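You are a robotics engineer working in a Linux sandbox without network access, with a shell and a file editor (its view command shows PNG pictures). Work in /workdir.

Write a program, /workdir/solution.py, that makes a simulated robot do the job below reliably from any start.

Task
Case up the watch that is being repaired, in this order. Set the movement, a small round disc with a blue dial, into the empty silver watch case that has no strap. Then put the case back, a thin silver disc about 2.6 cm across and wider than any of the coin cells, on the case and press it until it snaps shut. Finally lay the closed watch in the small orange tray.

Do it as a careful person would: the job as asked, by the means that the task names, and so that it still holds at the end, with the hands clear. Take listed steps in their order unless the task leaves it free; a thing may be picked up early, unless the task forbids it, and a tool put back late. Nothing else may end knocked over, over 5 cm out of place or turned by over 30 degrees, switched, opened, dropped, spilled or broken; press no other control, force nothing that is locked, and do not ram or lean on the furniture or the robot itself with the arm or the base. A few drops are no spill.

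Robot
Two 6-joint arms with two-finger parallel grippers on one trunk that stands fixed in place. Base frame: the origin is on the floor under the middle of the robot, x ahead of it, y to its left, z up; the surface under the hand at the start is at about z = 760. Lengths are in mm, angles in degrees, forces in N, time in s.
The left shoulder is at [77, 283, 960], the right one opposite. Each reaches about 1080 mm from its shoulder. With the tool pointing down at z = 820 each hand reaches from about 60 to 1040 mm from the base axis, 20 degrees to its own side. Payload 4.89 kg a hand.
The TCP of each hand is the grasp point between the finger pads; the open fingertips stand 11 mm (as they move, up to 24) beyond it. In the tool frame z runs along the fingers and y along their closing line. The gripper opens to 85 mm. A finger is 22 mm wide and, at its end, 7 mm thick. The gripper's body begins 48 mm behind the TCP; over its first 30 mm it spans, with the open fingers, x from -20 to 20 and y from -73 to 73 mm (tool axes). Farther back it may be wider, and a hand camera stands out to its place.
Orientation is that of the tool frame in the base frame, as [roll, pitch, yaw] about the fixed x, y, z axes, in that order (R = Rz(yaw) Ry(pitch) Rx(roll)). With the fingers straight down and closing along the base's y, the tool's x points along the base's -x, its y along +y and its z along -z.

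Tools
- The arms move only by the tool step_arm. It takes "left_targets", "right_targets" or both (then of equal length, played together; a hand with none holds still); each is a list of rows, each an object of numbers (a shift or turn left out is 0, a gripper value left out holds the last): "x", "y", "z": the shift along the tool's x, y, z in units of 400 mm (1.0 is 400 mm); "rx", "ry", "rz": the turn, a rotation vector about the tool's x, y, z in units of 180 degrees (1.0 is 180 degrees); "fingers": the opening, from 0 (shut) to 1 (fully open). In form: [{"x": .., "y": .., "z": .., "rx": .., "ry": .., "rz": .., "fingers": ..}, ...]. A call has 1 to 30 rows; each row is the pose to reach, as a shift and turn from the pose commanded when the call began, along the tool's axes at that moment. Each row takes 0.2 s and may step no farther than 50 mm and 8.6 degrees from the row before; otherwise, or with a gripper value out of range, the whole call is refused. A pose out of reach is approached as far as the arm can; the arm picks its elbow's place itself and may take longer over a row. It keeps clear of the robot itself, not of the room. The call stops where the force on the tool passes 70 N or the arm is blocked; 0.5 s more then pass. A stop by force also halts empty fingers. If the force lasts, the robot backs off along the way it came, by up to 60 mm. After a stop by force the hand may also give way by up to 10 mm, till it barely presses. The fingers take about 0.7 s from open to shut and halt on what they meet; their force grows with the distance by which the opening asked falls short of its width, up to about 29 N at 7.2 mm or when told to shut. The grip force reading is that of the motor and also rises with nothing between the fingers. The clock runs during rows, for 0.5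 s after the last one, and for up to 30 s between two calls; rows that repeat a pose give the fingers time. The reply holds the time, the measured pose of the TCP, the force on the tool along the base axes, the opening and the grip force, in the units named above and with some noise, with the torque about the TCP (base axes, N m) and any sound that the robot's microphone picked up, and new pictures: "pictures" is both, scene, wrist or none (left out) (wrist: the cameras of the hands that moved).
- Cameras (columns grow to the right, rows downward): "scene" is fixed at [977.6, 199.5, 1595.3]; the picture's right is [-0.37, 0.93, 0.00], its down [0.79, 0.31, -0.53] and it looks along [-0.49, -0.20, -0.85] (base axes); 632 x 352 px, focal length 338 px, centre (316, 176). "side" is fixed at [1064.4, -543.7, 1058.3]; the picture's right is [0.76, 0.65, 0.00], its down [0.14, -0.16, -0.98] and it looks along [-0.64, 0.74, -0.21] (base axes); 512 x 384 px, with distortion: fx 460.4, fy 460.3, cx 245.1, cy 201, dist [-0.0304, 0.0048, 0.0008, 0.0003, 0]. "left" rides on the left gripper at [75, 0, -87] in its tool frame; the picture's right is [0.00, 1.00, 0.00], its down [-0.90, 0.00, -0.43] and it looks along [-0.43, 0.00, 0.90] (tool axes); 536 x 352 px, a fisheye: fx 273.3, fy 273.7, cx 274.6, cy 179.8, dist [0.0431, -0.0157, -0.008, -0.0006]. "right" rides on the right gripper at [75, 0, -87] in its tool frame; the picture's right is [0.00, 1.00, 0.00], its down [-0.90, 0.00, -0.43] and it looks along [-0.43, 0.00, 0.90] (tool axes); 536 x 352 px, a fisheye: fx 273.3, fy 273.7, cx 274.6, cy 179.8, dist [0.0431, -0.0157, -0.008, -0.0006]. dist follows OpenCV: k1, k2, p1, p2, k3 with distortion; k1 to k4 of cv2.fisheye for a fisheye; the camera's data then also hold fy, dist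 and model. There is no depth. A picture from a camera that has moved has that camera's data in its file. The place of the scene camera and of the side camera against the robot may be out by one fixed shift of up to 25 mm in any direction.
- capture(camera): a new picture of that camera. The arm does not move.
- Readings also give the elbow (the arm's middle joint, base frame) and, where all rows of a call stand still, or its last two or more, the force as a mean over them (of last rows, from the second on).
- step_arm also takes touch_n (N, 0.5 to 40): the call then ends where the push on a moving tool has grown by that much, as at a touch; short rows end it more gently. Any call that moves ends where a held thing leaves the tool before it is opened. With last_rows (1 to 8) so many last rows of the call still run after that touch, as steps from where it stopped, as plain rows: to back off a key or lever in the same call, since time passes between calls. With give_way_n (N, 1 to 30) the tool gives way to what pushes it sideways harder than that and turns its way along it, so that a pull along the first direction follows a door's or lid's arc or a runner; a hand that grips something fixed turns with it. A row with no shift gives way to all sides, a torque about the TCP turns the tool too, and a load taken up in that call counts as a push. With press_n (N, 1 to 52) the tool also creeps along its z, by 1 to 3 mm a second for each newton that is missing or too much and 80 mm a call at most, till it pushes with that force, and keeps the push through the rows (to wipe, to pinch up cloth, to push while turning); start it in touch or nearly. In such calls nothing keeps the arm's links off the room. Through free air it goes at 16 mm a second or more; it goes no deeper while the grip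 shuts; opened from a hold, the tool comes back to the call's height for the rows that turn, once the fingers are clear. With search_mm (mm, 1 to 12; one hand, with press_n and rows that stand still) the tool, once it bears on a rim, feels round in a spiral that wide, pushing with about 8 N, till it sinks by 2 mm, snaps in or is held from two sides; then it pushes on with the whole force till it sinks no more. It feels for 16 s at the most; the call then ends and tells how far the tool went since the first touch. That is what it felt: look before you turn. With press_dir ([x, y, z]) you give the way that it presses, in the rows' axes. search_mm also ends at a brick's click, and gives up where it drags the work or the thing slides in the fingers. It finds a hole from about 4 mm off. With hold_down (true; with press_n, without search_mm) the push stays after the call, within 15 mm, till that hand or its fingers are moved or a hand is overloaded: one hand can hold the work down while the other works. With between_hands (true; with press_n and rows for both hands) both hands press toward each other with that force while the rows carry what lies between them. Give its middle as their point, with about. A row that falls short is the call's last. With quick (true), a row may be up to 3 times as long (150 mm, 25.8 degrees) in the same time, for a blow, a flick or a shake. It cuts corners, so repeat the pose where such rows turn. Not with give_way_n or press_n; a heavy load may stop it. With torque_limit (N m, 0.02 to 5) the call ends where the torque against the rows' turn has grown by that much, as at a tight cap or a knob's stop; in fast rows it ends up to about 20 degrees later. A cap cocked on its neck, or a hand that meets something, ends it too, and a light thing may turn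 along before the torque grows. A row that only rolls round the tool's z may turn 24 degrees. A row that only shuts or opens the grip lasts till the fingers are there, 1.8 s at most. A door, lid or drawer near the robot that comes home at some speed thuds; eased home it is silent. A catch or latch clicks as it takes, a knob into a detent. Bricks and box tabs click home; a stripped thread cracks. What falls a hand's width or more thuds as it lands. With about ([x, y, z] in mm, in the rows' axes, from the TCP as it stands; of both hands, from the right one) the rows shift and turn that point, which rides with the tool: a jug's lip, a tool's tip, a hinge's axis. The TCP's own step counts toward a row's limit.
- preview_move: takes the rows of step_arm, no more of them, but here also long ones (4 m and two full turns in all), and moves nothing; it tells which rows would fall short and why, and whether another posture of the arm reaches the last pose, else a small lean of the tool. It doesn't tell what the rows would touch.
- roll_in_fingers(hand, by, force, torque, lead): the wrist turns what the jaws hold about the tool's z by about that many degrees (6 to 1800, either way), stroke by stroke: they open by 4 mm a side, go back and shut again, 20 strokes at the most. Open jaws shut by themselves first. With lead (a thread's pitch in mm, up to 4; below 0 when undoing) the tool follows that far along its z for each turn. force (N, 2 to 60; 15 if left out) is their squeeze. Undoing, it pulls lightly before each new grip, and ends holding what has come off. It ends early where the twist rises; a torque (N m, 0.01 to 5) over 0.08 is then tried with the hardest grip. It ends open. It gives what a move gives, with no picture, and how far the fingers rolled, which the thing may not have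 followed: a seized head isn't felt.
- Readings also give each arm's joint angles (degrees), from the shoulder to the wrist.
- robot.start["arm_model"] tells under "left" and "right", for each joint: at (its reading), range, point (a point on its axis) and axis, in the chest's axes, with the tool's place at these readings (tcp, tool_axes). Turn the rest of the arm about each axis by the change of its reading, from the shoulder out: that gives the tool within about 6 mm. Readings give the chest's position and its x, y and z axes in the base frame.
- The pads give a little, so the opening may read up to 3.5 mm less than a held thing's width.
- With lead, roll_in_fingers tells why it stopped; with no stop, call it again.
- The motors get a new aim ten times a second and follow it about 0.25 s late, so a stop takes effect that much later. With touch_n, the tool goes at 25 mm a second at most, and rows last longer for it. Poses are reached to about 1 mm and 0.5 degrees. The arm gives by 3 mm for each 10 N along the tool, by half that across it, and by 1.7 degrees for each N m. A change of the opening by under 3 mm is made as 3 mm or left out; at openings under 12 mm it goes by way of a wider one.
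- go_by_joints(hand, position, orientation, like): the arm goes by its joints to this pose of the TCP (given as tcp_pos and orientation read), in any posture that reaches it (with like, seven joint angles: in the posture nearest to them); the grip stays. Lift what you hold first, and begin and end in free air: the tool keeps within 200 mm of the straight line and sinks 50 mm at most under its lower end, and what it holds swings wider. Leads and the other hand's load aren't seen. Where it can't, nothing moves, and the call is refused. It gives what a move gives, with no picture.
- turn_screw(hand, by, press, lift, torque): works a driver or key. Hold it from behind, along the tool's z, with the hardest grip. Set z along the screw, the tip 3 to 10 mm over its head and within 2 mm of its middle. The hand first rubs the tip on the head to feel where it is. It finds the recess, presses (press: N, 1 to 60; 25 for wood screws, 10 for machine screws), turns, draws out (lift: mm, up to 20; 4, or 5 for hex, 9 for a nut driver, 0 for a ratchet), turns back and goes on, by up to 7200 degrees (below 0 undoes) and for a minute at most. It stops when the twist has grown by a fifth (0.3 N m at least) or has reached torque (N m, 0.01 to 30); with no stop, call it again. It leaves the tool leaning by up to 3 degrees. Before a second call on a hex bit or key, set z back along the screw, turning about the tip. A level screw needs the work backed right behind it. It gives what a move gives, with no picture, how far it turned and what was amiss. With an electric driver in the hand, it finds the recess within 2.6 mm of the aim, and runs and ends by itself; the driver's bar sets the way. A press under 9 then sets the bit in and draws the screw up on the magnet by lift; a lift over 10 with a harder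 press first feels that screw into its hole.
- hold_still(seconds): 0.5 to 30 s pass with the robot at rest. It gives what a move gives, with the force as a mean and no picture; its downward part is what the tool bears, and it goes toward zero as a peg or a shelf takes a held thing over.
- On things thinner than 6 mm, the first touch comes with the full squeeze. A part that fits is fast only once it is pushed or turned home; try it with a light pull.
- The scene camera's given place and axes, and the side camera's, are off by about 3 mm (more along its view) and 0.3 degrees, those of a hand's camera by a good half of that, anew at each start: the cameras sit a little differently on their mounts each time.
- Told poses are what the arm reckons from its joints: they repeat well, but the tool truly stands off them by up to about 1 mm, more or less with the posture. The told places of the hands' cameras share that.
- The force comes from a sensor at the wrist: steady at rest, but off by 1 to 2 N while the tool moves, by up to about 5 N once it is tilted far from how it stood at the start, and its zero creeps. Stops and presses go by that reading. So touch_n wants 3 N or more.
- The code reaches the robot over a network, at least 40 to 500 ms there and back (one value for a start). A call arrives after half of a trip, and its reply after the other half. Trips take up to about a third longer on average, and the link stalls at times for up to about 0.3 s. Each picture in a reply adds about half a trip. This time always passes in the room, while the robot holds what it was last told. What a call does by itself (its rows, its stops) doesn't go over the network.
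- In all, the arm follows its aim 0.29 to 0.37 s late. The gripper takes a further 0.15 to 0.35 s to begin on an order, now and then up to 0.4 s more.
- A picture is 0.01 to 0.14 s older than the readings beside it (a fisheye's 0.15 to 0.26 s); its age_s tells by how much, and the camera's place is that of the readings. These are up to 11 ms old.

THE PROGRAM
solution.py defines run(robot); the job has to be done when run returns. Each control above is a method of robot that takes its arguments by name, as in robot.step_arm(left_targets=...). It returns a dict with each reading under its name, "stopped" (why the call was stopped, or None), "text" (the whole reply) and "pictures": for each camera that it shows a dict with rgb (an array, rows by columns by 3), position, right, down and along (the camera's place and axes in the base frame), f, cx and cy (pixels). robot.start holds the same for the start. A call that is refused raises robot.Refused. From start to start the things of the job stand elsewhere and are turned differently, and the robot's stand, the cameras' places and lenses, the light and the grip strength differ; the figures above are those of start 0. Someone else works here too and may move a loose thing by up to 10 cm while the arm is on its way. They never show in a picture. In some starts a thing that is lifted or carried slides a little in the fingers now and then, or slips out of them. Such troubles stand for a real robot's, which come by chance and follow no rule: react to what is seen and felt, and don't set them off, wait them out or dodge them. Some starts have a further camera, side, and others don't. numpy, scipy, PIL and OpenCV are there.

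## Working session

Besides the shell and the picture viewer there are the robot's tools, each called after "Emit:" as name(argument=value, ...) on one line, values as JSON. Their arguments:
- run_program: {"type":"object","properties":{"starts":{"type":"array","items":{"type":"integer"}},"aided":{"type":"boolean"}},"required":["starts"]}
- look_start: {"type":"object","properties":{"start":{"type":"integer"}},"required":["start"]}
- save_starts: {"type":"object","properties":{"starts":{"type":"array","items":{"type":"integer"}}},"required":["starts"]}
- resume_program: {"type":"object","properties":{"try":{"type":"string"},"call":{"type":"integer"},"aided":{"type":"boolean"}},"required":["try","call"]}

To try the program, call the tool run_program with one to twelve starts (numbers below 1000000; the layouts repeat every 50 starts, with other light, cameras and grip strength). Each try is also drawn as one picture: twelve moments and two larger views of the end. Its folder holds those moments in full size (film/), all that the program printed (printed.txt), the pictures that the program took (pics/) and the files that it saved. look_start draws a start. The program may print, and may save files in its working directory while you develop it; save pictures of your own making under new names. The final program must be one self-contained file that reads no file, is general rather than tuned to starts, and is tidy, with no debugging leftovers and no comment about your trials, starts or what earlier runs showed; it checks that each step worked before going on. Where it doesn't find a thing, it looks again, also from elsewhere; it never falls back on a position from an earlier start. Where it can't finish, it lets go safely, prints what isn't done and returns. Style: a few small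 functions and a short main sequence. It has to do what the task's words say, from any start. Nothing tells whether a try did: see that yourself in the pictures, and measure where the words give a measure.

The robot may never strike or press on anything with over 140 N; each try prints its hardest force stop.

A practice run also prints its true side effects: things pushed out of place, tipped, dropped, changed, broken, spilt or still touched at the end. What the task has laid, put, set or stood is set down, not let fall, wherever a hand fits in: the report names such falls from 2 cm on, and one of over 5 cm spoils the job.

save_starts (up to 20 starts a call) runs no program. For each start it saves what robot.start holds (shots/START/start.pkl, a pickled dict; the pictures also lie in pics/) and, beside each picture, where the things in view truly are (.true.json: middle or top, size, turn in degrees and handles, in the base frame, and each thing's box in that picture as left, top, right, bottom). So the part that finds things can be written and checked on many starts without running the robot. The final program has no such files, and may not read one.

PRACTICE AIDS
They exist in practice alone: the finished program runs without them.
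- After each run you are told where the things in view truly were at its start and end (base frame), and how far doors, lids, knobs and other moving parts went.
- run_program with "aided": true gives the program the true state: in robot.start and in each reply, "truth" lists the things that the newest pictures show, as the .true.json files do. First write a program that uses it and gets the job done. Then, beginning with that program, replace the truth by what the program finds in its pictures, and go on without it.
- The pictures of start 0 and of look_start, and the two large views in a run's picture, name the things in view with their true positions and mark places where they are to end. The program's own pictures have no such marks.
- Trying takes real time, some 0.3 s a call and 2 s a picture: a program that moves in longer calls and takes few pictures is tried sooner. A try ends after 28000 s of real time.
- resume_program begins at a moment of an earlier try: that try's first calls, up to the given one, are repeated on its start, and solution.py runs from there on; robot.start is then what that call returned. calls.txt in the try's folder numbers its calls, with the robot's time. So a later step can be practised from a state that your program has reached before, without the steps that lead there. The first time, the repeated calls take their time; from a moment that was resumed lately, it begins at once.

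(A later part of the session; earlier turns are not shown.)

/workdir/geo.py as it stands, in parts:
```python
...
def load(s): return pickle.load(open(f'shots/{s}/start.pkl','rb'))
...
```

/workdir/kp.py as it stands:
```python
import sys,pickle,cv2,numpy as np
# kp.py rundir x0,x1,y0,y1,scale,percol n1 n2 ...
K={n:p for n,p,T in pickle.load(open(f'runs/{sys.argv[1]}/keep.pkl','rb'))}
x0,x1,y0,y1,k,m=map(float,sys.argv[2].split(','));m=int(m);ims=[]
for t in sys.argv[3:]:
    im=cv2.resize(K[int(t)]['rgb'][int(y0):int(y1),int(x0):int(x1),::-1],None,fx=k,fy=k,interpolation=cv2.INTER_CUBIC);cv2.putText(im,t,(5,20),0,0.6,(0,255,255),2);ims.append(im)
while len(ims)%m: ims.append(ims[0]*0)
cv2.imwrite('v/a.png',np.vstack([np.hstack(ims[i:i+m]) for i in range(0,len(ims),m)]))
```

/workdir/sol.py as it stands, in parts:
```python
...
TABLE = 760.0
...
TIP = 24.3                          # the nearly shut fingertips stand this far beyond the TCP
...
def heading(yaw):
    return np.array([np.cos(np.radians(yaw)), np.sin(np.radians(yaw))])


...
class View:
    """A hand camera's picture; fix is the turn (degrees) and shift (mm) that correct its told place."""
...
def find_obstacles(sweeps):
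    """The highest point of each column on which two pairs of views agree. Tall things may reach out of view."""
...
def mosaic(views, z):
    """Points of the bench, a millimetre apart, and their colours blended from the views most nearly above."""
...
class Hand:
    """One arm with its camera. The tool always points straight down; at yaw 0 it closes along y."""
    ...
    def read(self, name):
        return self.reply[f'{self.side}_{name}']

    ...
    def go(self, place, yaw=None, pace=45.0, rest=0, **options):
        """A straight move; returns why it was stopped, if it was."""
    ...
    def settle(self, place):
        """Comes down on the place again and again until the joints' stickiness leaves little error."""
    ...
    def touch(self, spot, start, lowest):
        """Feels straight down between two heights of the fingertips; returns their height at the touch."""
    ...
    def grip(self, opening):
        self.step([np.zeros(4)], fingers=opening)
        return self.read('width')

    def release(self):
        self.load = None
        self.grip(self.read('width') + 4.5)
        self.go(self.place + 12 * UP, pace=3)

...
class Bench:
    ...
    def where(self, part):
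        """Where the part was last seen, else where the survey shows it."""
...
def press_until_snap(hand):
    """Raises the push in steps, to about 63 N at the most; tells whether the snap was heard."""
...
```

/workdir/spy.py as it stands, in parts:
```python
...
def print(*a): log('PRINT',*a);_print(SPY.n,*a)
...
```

Emit:
resume_program(try="024_start26", call=227, aided=true)

```text
start 26: the program ran to its end; ended at 632 s after 164 calls; force stops 0; side effects: none; picture: runs/028_start26/film.png
truly, at the start (base frame, mm): watch movement middle [806.0, 3.0, 762.0], turned 72.0 degrees; watch case well top [341.0, 214.0, 763.0], turned -33.0 degrees; watch case middle [341.0, 214.0, 763.0], turned 45.0 degrees; orange parts tray top [424.0, -360.0, 763.0], turned -94.0 degrees; lid middle [515.0, -425.0, 970.0], turned 90.0 degrees; press lever middle [738.0, 217.0, 850.0], turned to 0.0 degrees (shut -59.0, open 7.0); mobile phone middle [761.0, 179.0, 826.0], turned 51.0 degrees; press ram middle [705.0, 174.0, 801.0], slid to 0.0 (shut -14.0, open 2.0); case press middle [719.0, 191.0, 808.0], turned 52.0 degrees; lid middle [816.0, 389.0, 968.0], turned 70.0 degrees; cell box lid middle [656.0, 166.0, 781.0], turned to -0.0 degrees (shut 0.0, open 150.0); worn strap middle [673.0, 328.0, 761.0], turned -9.0 degrees; worn strap end middle [693.0, 325.0, 761.0], turned to -0.0 degrees (shut -70.0, open 70.0); parts bag middle [732.0, 289.0, 765.0], its own corners [[758.0, 275.0, 763.0], [756.0, 308.0, 765.0], [708.0, 304.0, 766.0], [709.0, 272.0, 767.0]], 100% lying open; cell box middle [656.0, 166.0, 770.0], turned 82.0 degrees; spare movement middle [737.0, 289.0, 762.0], turned 91.0 degrees
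truly, at the end (base frame, mm): watch case well top [330.0, 60.0, 763.0], turned -33.0 degrees; watch case middle [330.0, 60.0, 763.0], turned 45.0 degrees; orange parts tray top [424.0, -360.0, 763.0], turned -94.0 degrees; case back middle [330.0, 60.0, 768.0], turned 51.0 degrees; black cap middle [365.0, 170.0, 765.0], turned 90.0 degrees; bar box lid middle [529.0, 0.0, 777.0], turned to -0.0 degrees (shut 0.0, open 170.0); spring bar box middle [528.0, 0.0, 768.0], turned 90.0 degrees; medium spring bar middle [533.0, -1.0, 765.0], turned 102.0 degrees; short spring bar middle [533.0, -37.0, 765.0], turned 74.0 degrees; blue watch short strap middle [518.0, 227.0, 762.0], turned to -0.0 degrees (shut -100.0, open 35.0); black watch short strap middle [567.0, -91.0, 762.0], turned to 0.6 degrees (shut -100.0, open 35.0); stopped watch middle [520.0, 280.0, 765.0], turned 176.0 degrees; heart mirror middle [646.0, 101.0, 773.0], turned 90.0 degrees; black watch head middle [635.0, 56.0, 766.0], turned 120.0 degrees; movement holder middle [525.0, -185.0, 765.0], turned 90.0 degrees; black chronograph middle [624.0, -81.0, 766.0], turned 99.0 degrees
truly, parts that move: press lever turns from -59 (shut) to 7 (open) degrees: 0 at the start, 0 to 0 on the way, 0 at the end; press ram slides from -14 (shut) to 2 (open) mm: 0 at the start, 0 to 0 on the way, 0 at the end; cell box lid turns from 0 (shut) to 150 (open) degrees: -0 at the start, -0 to -0 on the way, -0 at the end; worn strap end turns from -70 (shut) to 70 (open) degrees: -0 at the start, -0 to -0 on the way, -0 at the end; blue watch short strap turns from -100 (shut) to 35 (open) degrees: -0 at the start, -0 to -0 on the way, -0 at the end; blue watch long strap turns from -100 (shut) to 35 (open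) degrees: -0.1 at the start, -0.1 to -0.1 on the way, -0.1 at the end; bar box lid turns from 0 (shut) to 170 (open) degrees: -0 at the start, -0 to -0 on the way, -0 at the end; black watch short strap turns from -100 (shut) to 35 (open) degrees: 0.6 at the start, 0.6 to 0.6 on the way, 0.6 at the end
H18 p20 (-1,-21,t0)(-1,-21,t0)(-1,-20,t0)(-0,-21,t0)(-0,-21,t0)(-0,-21,t0)
H18 p45 (-1,-21,t0)(-1,-21,t0)(-1,-20,t0)(-1,-20,t0)(-1,-20,t0)(-1,-20,t0)
H25 p20 (0,-21,t0) SLIP : stopped in row 6 (righ [329.  60. 802.] [329.  60. 763.] t0
H18 p20 (0,-21,t0)(-1,-20,t0)(0,-20,t0)(-0,-21,t0)(-0,-21,t0)(-0,-21,t0)
H25 p45 (0,-21,t0)(-0,-20,t0)(-0,-20,t0)(0,-20,t0)(0,-20,t0)(0,-20,t0)
H30 p20 (0,-21,t0)(0,-21,t0)(0,-21,t0)(-0,-21,t0)(0,-21,t0)(-0,-21,t0)
H18 p20 (0,-21,t0)(0,-21,t0)(0,-20,t0)(0,-20,t0)(1,-20,t0)(1,-20,t0)
H25 p20 (-0,-21,t0)(-1,-20,t0)(-1,-21,t0)(-0,-21,t0)(-0,-21,t0)(0,-21,t0)
H30 p20 (-0,-21,t0)(-0,-20,t0) SLIP : stopped in row 5 (righ [356. -19. 814.] [344.  18. 763.] t0
H18 p45 (0,-21,t0)(0,-20,t0)(-0,-21,t0)(1,-21,t0)(-0,-21,t0)(-0,-21,t0)
```

```bash
cd /workdir
cat > t18.py <<'E'
import sys,pickle,cv2,numpy as np,time
from sol import *
K=pickle.load(open(f'runs/{sys.argv[1]}/keep.pkl','rb'))[:26]
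views=[View(p,np.zeros(6)) for n,p,T in K]
plane,col=mosaic(views,TABLE+3)
ob=find_obstacles([views[:13],views[13:]])
H=np.zeros(plane.shape[:2])
for x,y,z in ob:
    i,j=int(x-220),int(y+520)
    if 0<=i<780 and 0<=j<1040: H[max(i-3,0):i+3,max(j-3,0):j+3]=np.maximum(H[max(i-3,0):i+3,max(j-3,0):j+3],z-TABLE)
im=np.uint8(np.clip(col[...,::-1],0,255))
hm=cv2.applyColorMap(np.uint8(np.clip(H*4,0,255)),cv2.COLORMAP_JET)
ov=np.where(H[...,None]>0,hm,im//2)
cv2.imwrite('v/a.png',np.vstack([im,ov]))
E
python3 t18.py 024_start26
```

```text
(no output)
```

View /workdir/v/a.png

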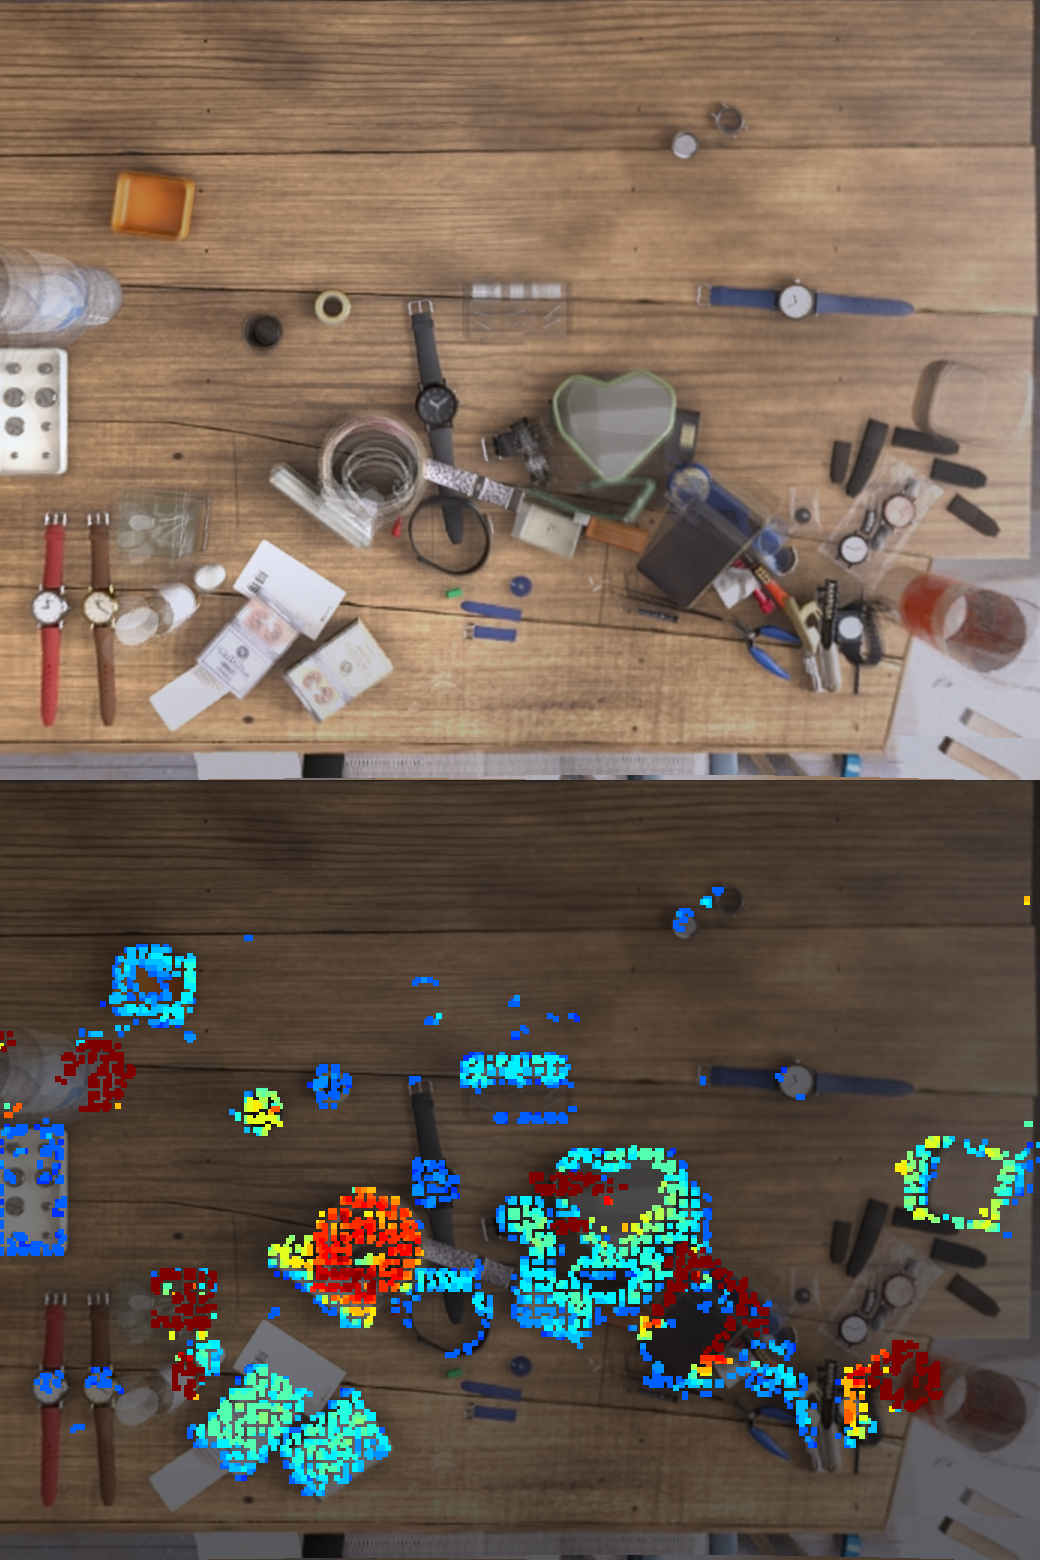

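```bash
cd /workdir; cat runs/024_start35/log.txt | cut -c1-200 | sed -n 1,75p
```

```text
83 candidates movement 26 [[866.0, 157.0], [830.0, 385.0], [566.0, 304.0]]
83 candidates empty case 26 [[360.0, 28.0], [874.0, -318.0], [716.0, 75.0]]
107 fit_camera [-0.33  0.1  -0.12  0.41  0.43 -0.48]
113 fit_circle   z763.0 R10.6 -> [868.37 158.85] r10.56 sh1.00
113 recognise movement [868.37 158.85 763.  ] [vement [867.0, 159.0, 762.0] y90.0 t0]
117 fit_circle   z763.0 R10.6 -> [868.64 158.74] r10.67 sh1.00
117 recognise movement [868.64 158.74 763.  ] [vement [867.0, 159.0, 762.0] y90.0 t0]
117 inspect_disc left movement guess [866. 157.] yaw -25 hand [904.5 142.3 807.9]
121 touch 759.99 at [868.3 159.2 783.9]
123 pick movement w20.8 hang 21.2
123 route [[571.0, -86.0, -25.0], [383.0, 17.0, -25.0]] z852
129 fit_circle   z765.5 R13.5 -> [361.72  29.12] r13.45 sh0.84
129 recognise empty case [361.72  29.12 765.5 ] [h case [361.0, 28.0, 763.0] y85.0 t0]
133 fit_circle   z765.5 R13.5 -> [362.41  29.08] r13.53 sh0.81
133 recognise empty case [362.41  29.08 765.5 ] [h case [361.0, 28.0, 763.0] y85.0 t0]
133 inspect_disc left empty case guess [360.  28.] yaw -95 hand [358.5 -10.6 813.1]
133 fit_circle   z791.9 R10.6 -> [359.86  -9.7 ] r10.81 sh1.00 in hand [1.36 0.9 ]
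137 touch 766.90 at [360.9  28.3 790.9]
140 settle [-0.14 -0.18 -0.1 ]
147 put_on_case [h case [361.0, 28.0, 763.0] y85.0 t0] [vement [361.0, 29.0, 765.0] y18.0 t8] [e back [415.0, 270.0, 771.0] y90.0 t0]
147 fit_circle   z766.0 R10.6 -> [362.35  29.31] r10.67 sh0.91
147 fit_circle   z765.5 R13.5 -> [362.45  28.95] r13.40 sh0.81
147 recognise case with the movement [362.45  28.95 765.5 ] [h case [361.0, 28.0, 763.0] y85.0 t0]
147 candidates case back 26 [[415.0, 268.0], [864.0, 157.0], [818.0, 434.0]]
153 fit_circle   z770.5 R13.15 -> [416.72 270.44] r13.05 sh0.84
153 recognise case back [416.72 270.44 770.5 ] [e back [415.0, 270.0, 771.0] y90.0 t0]
157 fit_circle   z770.5 R13.15 -> [416.67 270.72] r13.15 sh0.83
157 recognise case back [416.67 270.72 770.5 ] [e back [415.0, 270.0, 771.0] y90.0 t0]
157 inspect_disc left case back guess [415. 268.] yaw -95 hand [413.2 230.8 813.7]
161 touch 759.11 at [416.5 271.1 783.2]
164 pick case back w25.9 hang 20.0
164 route [[360.0, 4.0, -95.0]] z819
168 fit_circle   z765.5 R13.5 -> [362.54  29.12] r13.47 sh0.68
168 recognise case with the movement [362.54  29.12 765.5 ] [h case [361.0, 28.0, 763.0] y85.0 t0]
172 fit_circle   z765.5 R13.5 -> [362.56  29.  ] r13.35 sh0.84
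172 recognise case with the movement [362.56  29.   765.5 ] [h case [361.0, 28.0, 763.0] y85.0 t0]
172 inspect_disc left case with the movement guess [362.41  29.08] yaw -95 hand [358.6 -10.7 813. ]
172 fit_circle   z793.0 R13.15 -> [360.21 -11.36] r13.33 sh0.81 in hand [ 1.61 -0.66]
176 touch 766.66 at [360.7  30.  790.6]
183 settle [ 0.05 -0.07  0.14]
190 put_on_case [h case [361.0, 30.0, 763.0] y88.0 t0] [vement [362.0, 30.0, 765.0] y26.0 t9] [e back [359.0, 25.0, 768.0] y77.0 t3]
190 fit_circle   z765.5 R13.6 -> [360.83  27.42] r14.03 sh0.61
190 recognise closed watch [360.83  27.42 765.5 ] [h case [361.0, 30.0, 763.0] y88.0 t0]
190 PRINT Trouble: the back does not lie on the case.
195 fit_circle   z770.5 R13.15 -> [362.21  28.45] r13.51 sh0.53
195 recognise case back [362.21  28.45 770.5 ] [e back [359.0, 25.0, 768.0] y77.0 t3]
199 fit_circle   z770.5 R13.15 -> [361.95  28.81] r13.14 sh0.59
199 recognise case back [361.95  28.81 770.5 ] [e back [359.0, 25.0, 768.0] y77.0 t3]
199 inspect_disc left case back guess [362.56  29.  ] yaw -95 hand [358.5 -11.4 812.9]
203 touch 759.20 at [362.8  28.5 783.2]
206 PRINT Trouble: the fingers missed the case back.
211 fit_circle   z770.5 R13.15 -> [365.74  27.82] r13.61 sh0.49
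211 recognise case back [365.74  27.82 770.5 ] [e back [367.0, 24.0, 768.0] y81.0 t1]
215 fit_circle   z770.5 R13.15 -> [366.39  27.95] r13.71 sh0.56
215 recognise case back [366.39  27.95 770.5 ] [e back [367.0, 24.0, 768.0] y81.0 t1]
215 inspect_disc left case back guess [361.95  28.81] yaw -95 hand [362.7 -11.9 813.3]
219 touch 759.33 at [366.3  27.7 783.3]
222 PRINT Trouble: the fingers missed the case back.
227 fit_circle   z770.5 R13.15 -> [375.63  22.13] r12.68 sh1.00
227 recognise case back [375.63  22.13 770.5 ] [e back [375.0, 18.0, 761.0] y62.0 t180]
231 fit_circle   z770.5 R13.15 -> [373.88  19.33] r12.53 sh1.00
231 fit_circle   z761.0 R13.15 -> [376.85  18.38] r12.96 sh1.00
231 recognise case back [376.85  18.38 761.  ] [e back [375.0, 18.0, 761.0] y62.0 t180]
231 inspect_disc left case back guess [366.39  27.95] yaw -15 hand [414.3  11.9 807.8]
235 touch 759.23 at [377.4  18.3 783.2]
237 PRINT Trouble: the fingers missed the case back.
242 fit_circle   z770.5 R13.15 -> [376.84  23.32] r12.70 sh0.92
242 fit_circle   z761.0 R13.15 -> [380.37  22.59] r13.14 sh1.00
242 recognise case back None [e back [379.0, 22.0, 761.0] y52.0 t180]
242 inspect_disc left case back guess [376.85  18.38] yaw None hand [401.2  12.6 830.3]
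255 candidates case back 4 [[379.0, 23.0], [575.0, 5.0], [344.0, 33.0]]
259 fit_circle   z770.5 R13.15 -> [376.63  22.43] r12.68 sh0.96
259 recognise case back [376.63  22.43 770.5 ] [e back [379.0, 22.0, 761.0] y52.0 t180]
263 fit_circle   z770.5 R13.15 -> [376.57  22.48] r12.58 sh0.86
263 recognise case back [376.57  22.48 770.5 ] [e back [379.0, 22.0, 761.0] y52.0 t180]
```

```bash
cd /workdir; cat > x4.py <<'E'

np.set_printoptions(precision=1, suppress=True, linewidth=200)
class B: places={}
def run(robot):
    h=Hand(robot,'left',B);T={}
    _s=Hand.step
    def step(self,path,fingers=None,**o):
        r=_s(self,path,fingers,**o)
        for t in h.reply.get('truth',[]): T[t['name']]=t
        print(len(path),o,h.place,h.read('width'),h.read('force'),*[f"{T[n]['centre']} {T[n]['yaw']:.0f} t{T[n]['tilt']}".replace('.0','') for n in('watch case','watch movement','case back') if n in T])
        return r
    Hand.step=step
    h.step(np.zeros((1,4)),pictures='wrist')
    aim=np.array([362.56-1.61,29+.66])
    rim = h.touch(aim, TABLE + 12, TABLE + 3)
    h.settle(np.r_[aim, rim + TIP + 0.7])
    robot.capture(camera='left')
    h.release()
E
cat sol.py x4.py > solution.py
```

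```text
(no output)
```

Emit:
resume_program(try="024_start35", call=171, aided=true)

```text
start 35: the program ran to its end; ended at 288 s after 12 calls; force stops 0; side effects: none; picture: runs/029_start35/film.png
truly, at the start (base frame, mm): watch movement middle [867.0, 159.0, 762.0], turned 90.0 degrees; watch case well top [361.0, 28.0, 763.0], turned 7.0 degrees; watch case middle [361.0, 28.0, 763.0], turned 85.0 degrees; orange parts tray top [460.0, -254.0, 763.0], turned -109.0 degrees; lid middle [565.0, -325.0, 970.0], turned 90.0 degrees; water bottle middle [565.0, -325.0, 866.0], turned 90.0 degrees; blue watch short strap middle [568.0, 327.0, 762.0], turned to -0.0 degrees (shut -100.0, open 35.0); heart mirror middle [696.0, 201.0, 773.0], turned 90.0 degrees; cell box lid middle [706.0, 266.0, 781.0], turned to -0.0 degrees (shut 0.0, open 150.0); eyeglass loupe middle [600.0, -150.0, 776.0], turned 90.0 degrees; press lever middle [789.0, 316.0, 850.0], turned to 0.0 degrees (shut -59.0, open 7.0); cell box middle [706.0, 266.0, 770.0], turned 82.0 degrees; press ram middle [755.0, 274.0, 801.0], slid to 0.0 (shut -14.0, open 2.0); stopped watch middle [570.0, 380.0, 765.0], turned 176.0 degrees; bar box lid middle [579.0, 100.0, 777.0], turned to -0.0 degrees (shut 0.0, open 170.0); black watch head middle [685.0, 156.0, 766.0], turned 120.0 degrees
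truly, at the end (base frame, mm): watch movement middle [360.0, 29.0, 765.0], turned 22.0 degrees; watch case well top [361.0, 29.0, 763.0], turned 11.0 degrees; watch case middle [361.0, 29.0, 763.0], turned 89.0 degrees; orange parts tray top [460.0, -254.0, 763.0], turned -109.0 degrees; case back middle [361.0, 29.0, 769.0], turned 93.0 degrees; bar box lid middle [579.0, 100.0, 777.0], turned to -0.0 degrees (shut 0.0, open 170.0); spring bar box middle [578.0, 100.0, 768.0], turned 90.0 degrees; short spring bar middle [594.0, 63.0, 765.0], turned 60.0 degrees; movement holder middle [575.0, -85.0, 765.0], turned 90.0 degrees; black cap middle [415.0, 270.0, 765.0], turned 90.0 degrees; black watch short strap middle [617.0, 8.0, 762.0], turned to 0.6 degrees (shut -100.0, open 35.0); eyeglass loupe middle [600.0, -150.0, 776.0], turned 90.0 degrees; parts tray middle [460.0, -254.0, 769.0], turned -113.0 degrees; black chronograph middle [674.0, 19.0, 766.0], turned 99.0 degrees; black watch head middle [685.0, 156.0, 766.0], turned 120.0 degrees; strap buckle middle [716.0, 80.0, 764.0], turned 100.0 degrees
truly, parts that move: blue watch short strap turns from -100 (shut) to 35 (open) degrees: -0 at the start, -0 to -0 on the way, -0 at the end; cell box lid turns from 0 (shut) to 150 (open) degrees: -0 at the start, -0 to -0 on the way, -0 at the end; press lever turns from -59 (shut) to 7 (open) degrees: 0 at the start, 0 to 0 on the way, 0 at the end; press ram slides from -14 (shut) to 2 (open) mm: 0 at the start, 0 to 0 on the way, 0 at the end; bar box lid turns from 0 (shut) to 170 (open) degrees: -0 at the start, -0 to -0 on the way, -0 at the end; mint pack lid turns from 0 (shut) to 130 (open) degrees: -0 at the start, -0 to -0 on the way, -0 at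 the end; clove pack lid turns from 0 (shut) to 130 (open) degrees: 0 at the start, 0 to 0 on the way, 0 at the end; brown watch short strap turns from -100 (shut) to 35 (open) degrees: -0 at the start, -0 to -0 on the way, -0 at the end
1 {'pictures': 'wrist'} [358.4 -10.6 813. ] 25.9 [0.4, 0.2, 0.5] [361, 28, 763] 85 t0 [361, 29, 765] 18 t8 [359, -11, 794] 89 t5
5 {} [361.1  29.3 813.1] 25.9 [0.8, -0.5, -0.1] [361, 28, 763] 85 t0 [361, 29, 765] 18 t8 [361, 29, 794] 89 t5
4 {'touch_n': 4} [361.3  29.8 796.3] 25.9 [-0.1, 0.2, 0.3] [361, 28, 763] 85 t0 [361, 29, 765] 18 t8 [361, 29, 777] 89 t5
2 {} [361.2  29.9 796.2] 25.9 [-0.1, 0.1, 0.6] [361, 28, 763] 85 t0 [361, 29, 765] 18 t8 [361, 29, 777] 89 t5
18 {'touch_n': 3} [360.5  29.4 790.9] 25.9 [0.4, 0.4, 1.0] [361, 28, 763] 85 t0 [361, 28, 765] 18 t9 [360, 29, 771] 89 t5
1 {} [360.5  29.4 794.8] 25.9 [0.3, -0.3, -0.1] [361, 28, 763] 85 t0 [361, 28, 765] 18 t8 [360, 29, 775] 89 t5
5 {} [361.6  30.  792. ] 25.9 [0.1, 0.1, 0.4] [361, 28, 763] 85 t0 [361, 28, 765] 18 t8 [361, 29, 773] 89 t5
7 {} [360.9  29.5 791.2] 25.9 [0.6, -0.1, 0.2] [361, 28, 763] 85 t0 [361, 28, 765] 18 t8 [361, 29, 772] 89 t5
7 {} [360.9  29.5 791.7] 25.9 [0.0, 0.1, 0.1] [361, 28, 763] 85 t0 [361, 28, 765] 18 t8 [361, 29, 773] 89 t5
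1 {} [361.   29.4 792. ] 30.4 [0.0, 0.1, -0.1] [361, 29, 763] 89 t0 [360, 29, 765] 22 t7 [361, 29, 769] 93 t0
4 {} [360.6  29.4 804.1] 30.4 [0.0, -0.4, -0.1] [361, 29, 763] 89 t0 [360, 29, 765] 22 t7 [361, 29, 769] 93 t0
```

```bash
cd /workdir; python3 kp.py 024_start35 215,335,40,260,3,4 147 172 190 199; python3 - <<'E'
import cv2,glob
fs=sorted(glob.glob('/workdir/runs/029_start35/pics/*left*.png'));im=cv2.imread(fs[-1])
a=cv2.imread('/workdir/v/a.png');b=cv2.resize(im[150:315,200:350],None,fx=4,fy=4,interpolation=cv2.INTER_CUBIC)
cv2.imwrite('/workdir/v/a.png',cv2.hconcat([a,b]))
E
```

```text
(no output)
```

View /workdir/v/a.png

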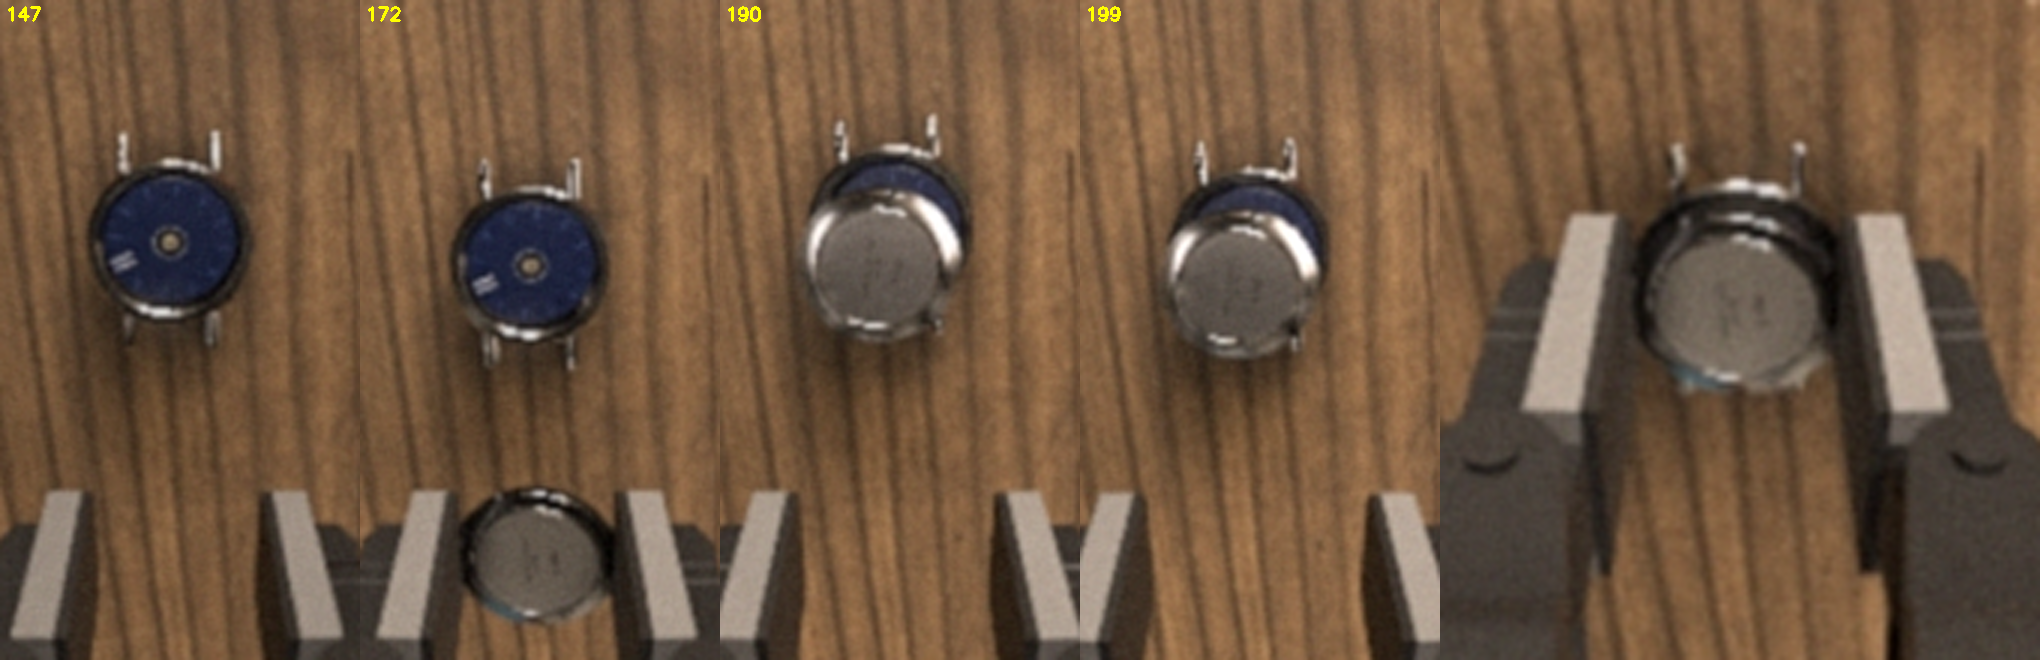

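```bash
cd /workdir; cat > x4.py <<'E'

np.set_printoptions(precision=1, suppress=True, linewidth=200)
class B: places={}
def run(robot):
    h=Hand(robot,'left',B);T={}
    def rel(tag):
        for t in h.reply.get('truth',[]): T[t['name']]=t
        print(tag,h.place,h.read('width'),h.read('grasp_force'),h.read('force'),*[f"{T[n]['centre']} {T[n]['yaw']:.0f} t{T[n]['tilt']}".replace('.0','') for n in('watch case','watch movement','case back') if n in T])
    h.step(np.zeros((1,4)),pictures='wrist')
    c=np.array([362.,30.3])
    for yaw in (-2,-92):
        h.grip(46);h.go([*c,800],yaw)
        h.go([*c,766+TIP],pace=2,rest=2);rel('down')
        for w in (40,36,32,29,26.0):
            h.grip(w);rel(w)
        h.grip(42);h.go([*c,800],pace=3);rel('up')
    h.go([*c+45*heading(yaw),810]);h.step(np.zeros((3,4)),pictures='wrist')
E
cat sol.py x4.py > solution.py
```

```text
(no output)
```

Emit:
resume_program(try="024_start35", call=189, aided=true)

```text
start 35: the program ran to its end; ended at 341 s after 23 calls; force stops 0; side effects: none; picture: runs/030_start35/film.png
truly, at the start (base frame, mm): watch movement middle [867.0, 159.0, 762.0], turned 90.0 degrees; watch case well top [361.0, 28.0, 763.0], turned 7.0 degrees; watch case middle [361.0, 28.0, 763.0], turned 85.0 degrees; orange parts tray top [460.0, -254.0, 763.0], turned -109.0 degrees; lid middle [565.0, -325.0, 970.0], turned 90.0 degrees; water bottle middle [565.0, -325.0, 866.0], turned 90.0 degrees; blue watch short strap middle [568.0, 327.0, 762.0], turned to -0.0 degrees (shut -100.0, open 35.0); heart mirror middle [696.0, 201.0, 773.0], turned 90.0 degrees; cell box lid middle [706.0, 266.0, 781.0], turned to -0.0 degrees (shut 0.0, open 150.0); eyeglass loupe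 middle [600.0, -150.0, 776.0], turned 90.0 degrees; press lever middle [789.0, 316.0, 850.0], turned to 0.0 degrees (shut -59.0, open 7.0); cell box middle [706.0, 266.0, 770.0], turned 82.0 degrees; press ram middle [755.0, 274.0, 801.0], slid to 0.0 (shut -14.0, open 2.0); stopped watch middle [570.0, 380.0, 765.0], turned 176.0 degrees; bar box lid middle [579.0, 100.0, 777.0], turned to -0.0 degrees (shut 0.0, open 170.0); black watch head middle [685.0, 156.0, 766.0], turned 120.0 degrees
truly, at the end (base frame, mm): watch movement middle [362.0, 32.0, 765.0], turned 33.0 degrees; watch case well top [362.0, 32.0, 763.0], turned 10.0 degrees; watch case middle [362.0, 32.0, 763.0], turned 88.0 degrees; orange parts tray top [460.0, -254.0, 763.0], turned -109.0 degrees; case back middle [356.0, 32.0, 768.0], turned 70.0 degrees; movement holder middle [575.0, -85.0, 765.0], turned 90.0 degrees; bar box lid middle [579.0, 100.0, 777.0], turned to -0.0 degrees (shut 0.0, open 170.0); spring bar box middle [578.0, 100.0, 768.0], turned 90.0 degrees; short spring bar middle [594.0, 63.0, 765.0], turned 60.0 degrees; black watch short strap middle [617.0, 8.0, 762.0], turned to 0.6 degrees (shut -100.0, open 35.0); parts tray middle [460.0, -254.0, 769.0], turned -113.0 degrees; eyeglass loupe middle [600.0, -150.0, 776.0], turned 90.0 degrees; black cap middle [415.0, 270.0, 765.0], turned 90.0 degrees; black chronograph middle [674.0, 19.0, 766.0], turned 99.0 degrees; black watch head middle [685.0, 156.0, 766.0], turned 120.0 degrees; strap buckle middle [716.0, 80.0, 764.0], turned 100.0 degrees
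truly, parts that move: blue watch short strap turns from -100 (shut) to 35 (open) degrees: -0 at the start, -0 to -0 on the way, -0 at the end; cell box lid turns from 0 (shut) to 150 (open) degrees: -0 at the start, -0 to -0 on the way, -0 at the end; press lever turns from -59 (shut) to 7 (open) degrees: 0 at the start, 0 to 0 on the way, 0 at the end; press ram slides from -14 (shut) to 2 (open) mm: 0 at the start, 0 to 0 on the way, 0 at the end; bar box lid turns from 0 (shut) to 170 (open) degrees: -0 at the start, -0 to -0 on the way, -0 at the end; black watch short strap turns from -100 (shut) to 35 (open) degrees: 0.6 at the start, 0.6 to 0.6 on the way, 0.6 at the end
down [362.3  29.9 790. ] 46.4 0.1 [0.6, -0.2, 0.6] [361, 30, 763] 88 t0 [362, 30, 765] 26 t9 [359, 25, 768] 77 t3
40 [362.3  29.9 790.1] 40.3 0.1 [0.2, -0.2, 0.6] [361, 30, 763] 88 t0 [362, 30, 765] 26 t9 [359, 25, 768] 77 t3
36 [362.3  29.9 790. ] 36.5 0.1 [0.2, 0.4, 0.8] [361, 30, 763] 88 t0 [362, 30, 765] 26 t9 [359, 25, 768] 77 t3
32 [362.3  29.9 790.1] 32.3 0.1 [0.4, -0.1, 0.6] [361, 30, 763] 88 t0 [362, 31, 765] 26 t9 [359, 26, 768] 77 t7
29 [362.3  29.9 790.1] 29.1 0.0 [0.4, 0.1, 0.8] [362, 32, 763] 87 t0 [362, 32, 765] 26 t9 [359, 28, 768] 77 t3
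26.0 [362.3  30.  790.4] 26.4 0.4 [0.5, -0.8, 3.2] [362, 32, 764] 87 t1 [362, 32, 765] 28 t7 [358, 30, 768] 80 t2
up [361.9  30.8 800.2] 42.4 0.0 [0.5, -0.4, -0.1] [362, 32, 763] 87 t0 [362, 32, 765] 29 t8 [358, 30, 768] 81 t3
down [362.2  30.4 789.8] 46.4 0.1 [0.3, 0.2, 0.9] [362, 32, 763] 87 t0 [362, 32, 765] 29 t8 [358, 30, 768] 81 t3
40 [362.2  30.4 789.9] 40.3 0.1 [0.4, 0.3, 0.8] [362, 32, 763] 87 t0 [362, 32, 765] 29 t8 [358, 30, 768] 81 t3
36 [362.2  30.4 789.9] 36.5 0.1 [0.3, 0.2, 0.7] [362, 32, 763] 87 t0 [362, 32, 765] 29 t8 [358, 30, 768] 81 t3
32 [362.2  30.4 789.9] 32.3 0.0 [0.4, 0.7, 1.0] [362, 32, 763] 87 t0 [362, 32, 765] 29 t8 [358, 30, 768] 81 t3
29 [362.2  30.4 789.9] 29.1 0.0 [0.4, 0.4, 1.0] [362, 32, 763] 88 t0 [362, 32, 765] 29 t8 [360, 30, 768] 83 t3
26.0 [362.2  30.4 789.9] 26.4 0.0 [0.4, 0.2, 0.7] [362, 32, 763] 88 t0 [362, 32, 765] 33 t7 [358, 31, 776] 74 t48
up [362.1  30.6 799.6] 42.4 0.1 [-0.1, 0.7, -0.3] [362, 32, 763] 88 t0 [362, 32, 765] 33 t7 [356, 32, 768] 70 t2
```

```bash
cd /workdir; python3 - <<'E'
s=open('x4.py').read()
s=s.replace("766+TIP","762.5+TIP").replace("for w in (40,36,32,29,26.0)","for w in (40,36,32,29,0)").replace("for yaw in (-2,-92)","for yaw in (-2,-92,-2,-92)")
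open('x4.py','w').write(s)
E
cat sol.py x4.py > solution.py
```

```text
(no output)
```

Emit:
resume_program(try="024_start35", call=189, aided=true)

```text
start 35: the program crashed; ended at 352 s after 27 calls; force stops 0; side effects: case back tipped; watch case is still touched; case back is still touched; picture: runs/031_start35/film.png
truly, at the start (base frame, mm): watch movement middle [867.0, 159.0, 762.0], turned 90.0 degrees; watch case well top [361.0, 28.0, 763.0], turned 7.0 degrees; watch case middle [361.0, 28.0, 763.0], turned 85.0 degrees; orange parts tray top [460.0, -254.0, 763.0], turned -109.0 degrees; lid middle [565.0, -325.0, 970.0], turned 90.0 degrees; water bottle middle [565.0, -325.0, 866.0], turned 90.0 degrees; blue watch short strap middle [568.0, 327.0, 762.0], turned to -0.0 degrees (shut -100.0, open 35.0); heart mirror middle [696.0, 201.0, 773.0], turned 90.0 degrees; cell box lid middle [706.0, 266.0, 781.0], turned to -0.0 degrees (shut 0.0, open 150.0); eyeglass loupe middle [600.0, -150.0, 776.0], turned 90.0 degrees; press lever middle [789.0, 316.0, 850.0], turned to 0.0 degrees (shut -59.0, open 7.0); cell box middle [706.0, 266.0, 770.0], turned 82.0 degrees; press ram middle [755.0, 274.0, 801.0], slid to 0.0 (shut -14.0, open 2.0); stopped watch middle [570.0, 380.0, 765.0], turned 176.0 degrees; bar box lid middle [579.0, 100.0, 777.0], turned to -0.0 degrees (shut 0.0, open 170.0); black watch head middle [685.0, 156.0, 766.0], turned 120.0 degrees
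truly, at the end (base frame, mm): watch movement middle [362.0, 28.0, 769.0], turned 29.0 degrees; watch case well top [362.0, 29.0, 767.0], turned 9.0 degrees; watch case middle [362.0, 28.0, 768.0], turned 88.0 degrees; orange parts tray top [460.0, -254.0, 763.0], turned -109.0 degrees; case back middle [360.0, 42.0, 787.0], turned -163.0 degrees; bar box lid middle [579.0, 100.0, 777.0], turned to -0.0 degrees (shut 0.0, open 170.0); spring bar box middle [578.0, 100.0, 768.0], turned 90.0 degrees; short spring bar middle [594.0, 63.0, 765.0], turned 60.0 degrees; movement holder middle [575.0, -85.0, 765.0], turned 90.0 degrees; black cap middle [415.0, 270.0, 765.0], turned 90.0 degrees; black watch short strap middle [617.0, 8.0, 762.0], turned to 0.6 degrees (shut -100.0, open 35.0); eyeglass loupe middle [600.0, -150.0, 776.0], turned 90.0 degrees; parts tray middle [460.0, -254.0, 769.0], turned -113.0 degrees; black chronograph middle [674.0, 19.0, 766.0], turned 99.0 degrees; black watch head middle [685.0, 156.0, 766.0], turned 120.0 degrees; strap buckle middle [716.0, 80.0, 764.0], turned 100.0 degrees
truly, parts that move: blue watch short strap turns from -100 (shut) to 35 (open) degrees: -0 at the start, -0 to -0 on the way, -0 at the end; cell box lid turns from 0 (shut) to 150 (open) degrees: -0 at the start, -0 to -0 on the way, -0 at the end; press lever turns from -59 (shut) to 7 (open) degrees: 0 at the start, 0 to 0 on the way, 0 at the end; press ram slides from -14 (shut) to 2 (open) mm: 0 at the start, 0 to 0 on the way, 0 at the end; bar box lid turns from 0 (shut) to 170 (open) degrees: -0 at the start, -0 to -0 on the way, -0 at the end; black watch short strap turns from -100 (shut) to 35 (open) degrees: 0.6 at the start, 0.6 to 0.6 on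 the way, 0.6 at the end
  30.6 786.4] 40.3 0.0 [0.0, -0.4, 0.5] [361, 30, 763] 88 t0 [362, 30, 765] 26 t9 [359, 25, 768] 77 t3
36 [362.2  30.6 786.4] 36.5 0.4 [-0.1, -0.6, 0.6] [362, 31, 763] 88 t0 [362, 31, 765] 27 t8 [359, 26, 768] 78 t3
32 [362.2  30.6 786.4] 36.5 15.3 [0.4, -0.1, 0.7] [362, 31, 763] 88 t0 [362, 31, 765] 29 t8 [358, 26, 768] 79 t3
29 [362.2  30.6 786.5] 36.5 26.9 [0.2, -0.2, 0.5] [362, 31, 763] 88 t0 [362, 31, 765] 30 t8 [358, 26, 768] 80 t3
0 [362.2  30.6 786.5] 36.5 26.3 [0.2, -0.2, 0.6] [362, 31, 763] 88 t0 [362, 31, 765] 30 t8 [358, 26, 768] 80 t3
up [362.2  30.4 799.5] 41.9 0.0 [0.0, 0.1, 0.2] [362, 31, 763] 88 t0 [362, 31, 765] 30 t8 [358, 26, 768] 80 t3
down [361.5  29.9 786.8] 46.1 0.1 [0.0, -0.1, 1.0] [362, 31, 763] 88 t0 [362, 31, 765] 30 t8 [358, 26, 768] 80 t3
40 [361.5  29.8 786.9] 40.0 0.0 [-0.1, -0.2, 0.8] [362, 31, 763] 88 t0 [362, 31, 765] 30 t8 [358, 26, 768] 80 t3
36 [361.5  29.8 786.9] 36.0 0.1 [0.1, 0.0, 1.0] [362, 31, 763] 88 t0 [362, 31, 765] 30 t8 [358, 26, 768] 80 t3
32 [361.5  29.8 786.8] 32.0 0.0 [0.2, 0.1, 0.6] [362, 31, 763] 88 t0 [362, 31, 765] 30 t7 [359, 26, 768] 80 t3
29 [361.5  29.8 786.8] 28.8 0.1 [0.2, -0.1, 0.7] [362, 31, 763] 88 t0 [362, 31, 765] 31 t7 [360, 26, 768] 80 t3
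0 [361.5  29.8 786.9] 27.2 26.9 [0.0, -0.1, 0.7] [362, 31, 763] 88 t0 [362, 31, 765] 31 t7 [361, 26, 768] 80 t3
up [362.4  30.  799.9] 42.4 0.1 [-0.1, 0.1, 0.1] [362, 31, 763] 88 t0 [362, 31, 765] 31 t7 [361, 26, 768] 80 t3
down [362.3  30.4 786.7] 46.4 0.0 [0.2, -0.2, 0.9] [362, 31, 763] 88 t0 [362, 31, 765] 31 t7 [361, 26, 768] 80 t3
40 [362.2  30.4 786.7] 40.3 0.1 [0.7, 0.1, 0.4] [362, 31, 763] 88 t0 [362, 31, 765] 31 t7 [361, 26, 768] 80 t3
36 [362.2  30.4 786.8] 36.5 0.1 [0.5, 0.2, 0.9] [362, 30, 763] 88 t0 [362, 30, 765] 32 t7 [361, 25, 768] 81 t3
Traceback (most recent call last):
  File "solution.py", line 713, in run
    h.grip(w);rel(w)
    ~~~~~~^^^
  File "solution.py", line 394, in grip
    self.step([np.zeros(4)], fingers=opening)
    ~~~~~~~~~^^^^^^^^^^^^^^^^^^^^^^^^^^^^^^^^
  File "solution.py", line 344, in step
    raise Trouble(f'the {self.side} hand was stopped: {stopped}')
<run_path>.Trouble: the left hand was stopped: stopped in row 1 (left hand): the held thing left the tool; the commanded pose is now the measured one
```

```bash
cd /workdir; cat > x4.py <<'E'

np.set_printoptions(precision=1, suppress=True, linewidth=200)
class B: places={}
def run(robot):
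    h=Hand(robot,'left',B);T={}
    def rel(tag):
        for t in h.reply.get('truth',[]): T[t['name']]=t
        print(tag,h.place,h.read('width'),h.read('grasp_force'),h.read('force')[2],*[f"{T[n]['centre']} {T[n]['yaw']:.0f} t{T[n]['tilt']}".replace('.0','') for n in('watch case','watch movement','case back') if n in T])
    h.step(np.zeros((1,4)),pictures='wrist')
    c=np.array([362.3,30.5])
    def squeeze(yaw,z,ws):
        h.grip(46);h.go([*c,800],yaw)
        h.go([*c,z+23.8],pace=2,rest=2);rel('down')
        for w in ws:
            h.step(np.zeros((1,4)),fingers=w);rel(w)
            if h.read('grasp_force')>2: break
        h.grip(42);h.go([*c,800],pace=3)
    squeeze(-92,762,(31,0))
    for z in (765.3,764.6): squeeze(-2,z,(39,35.5,31.5,28))
    squeeze(-92,762,(31,0));rel('end')
    h.grip(0);h.touch(c,774,765);print(press_until_snap(h));rel('pressed')
E
cat sol.py x4.py > solution.py
```

```text
(no output)
```

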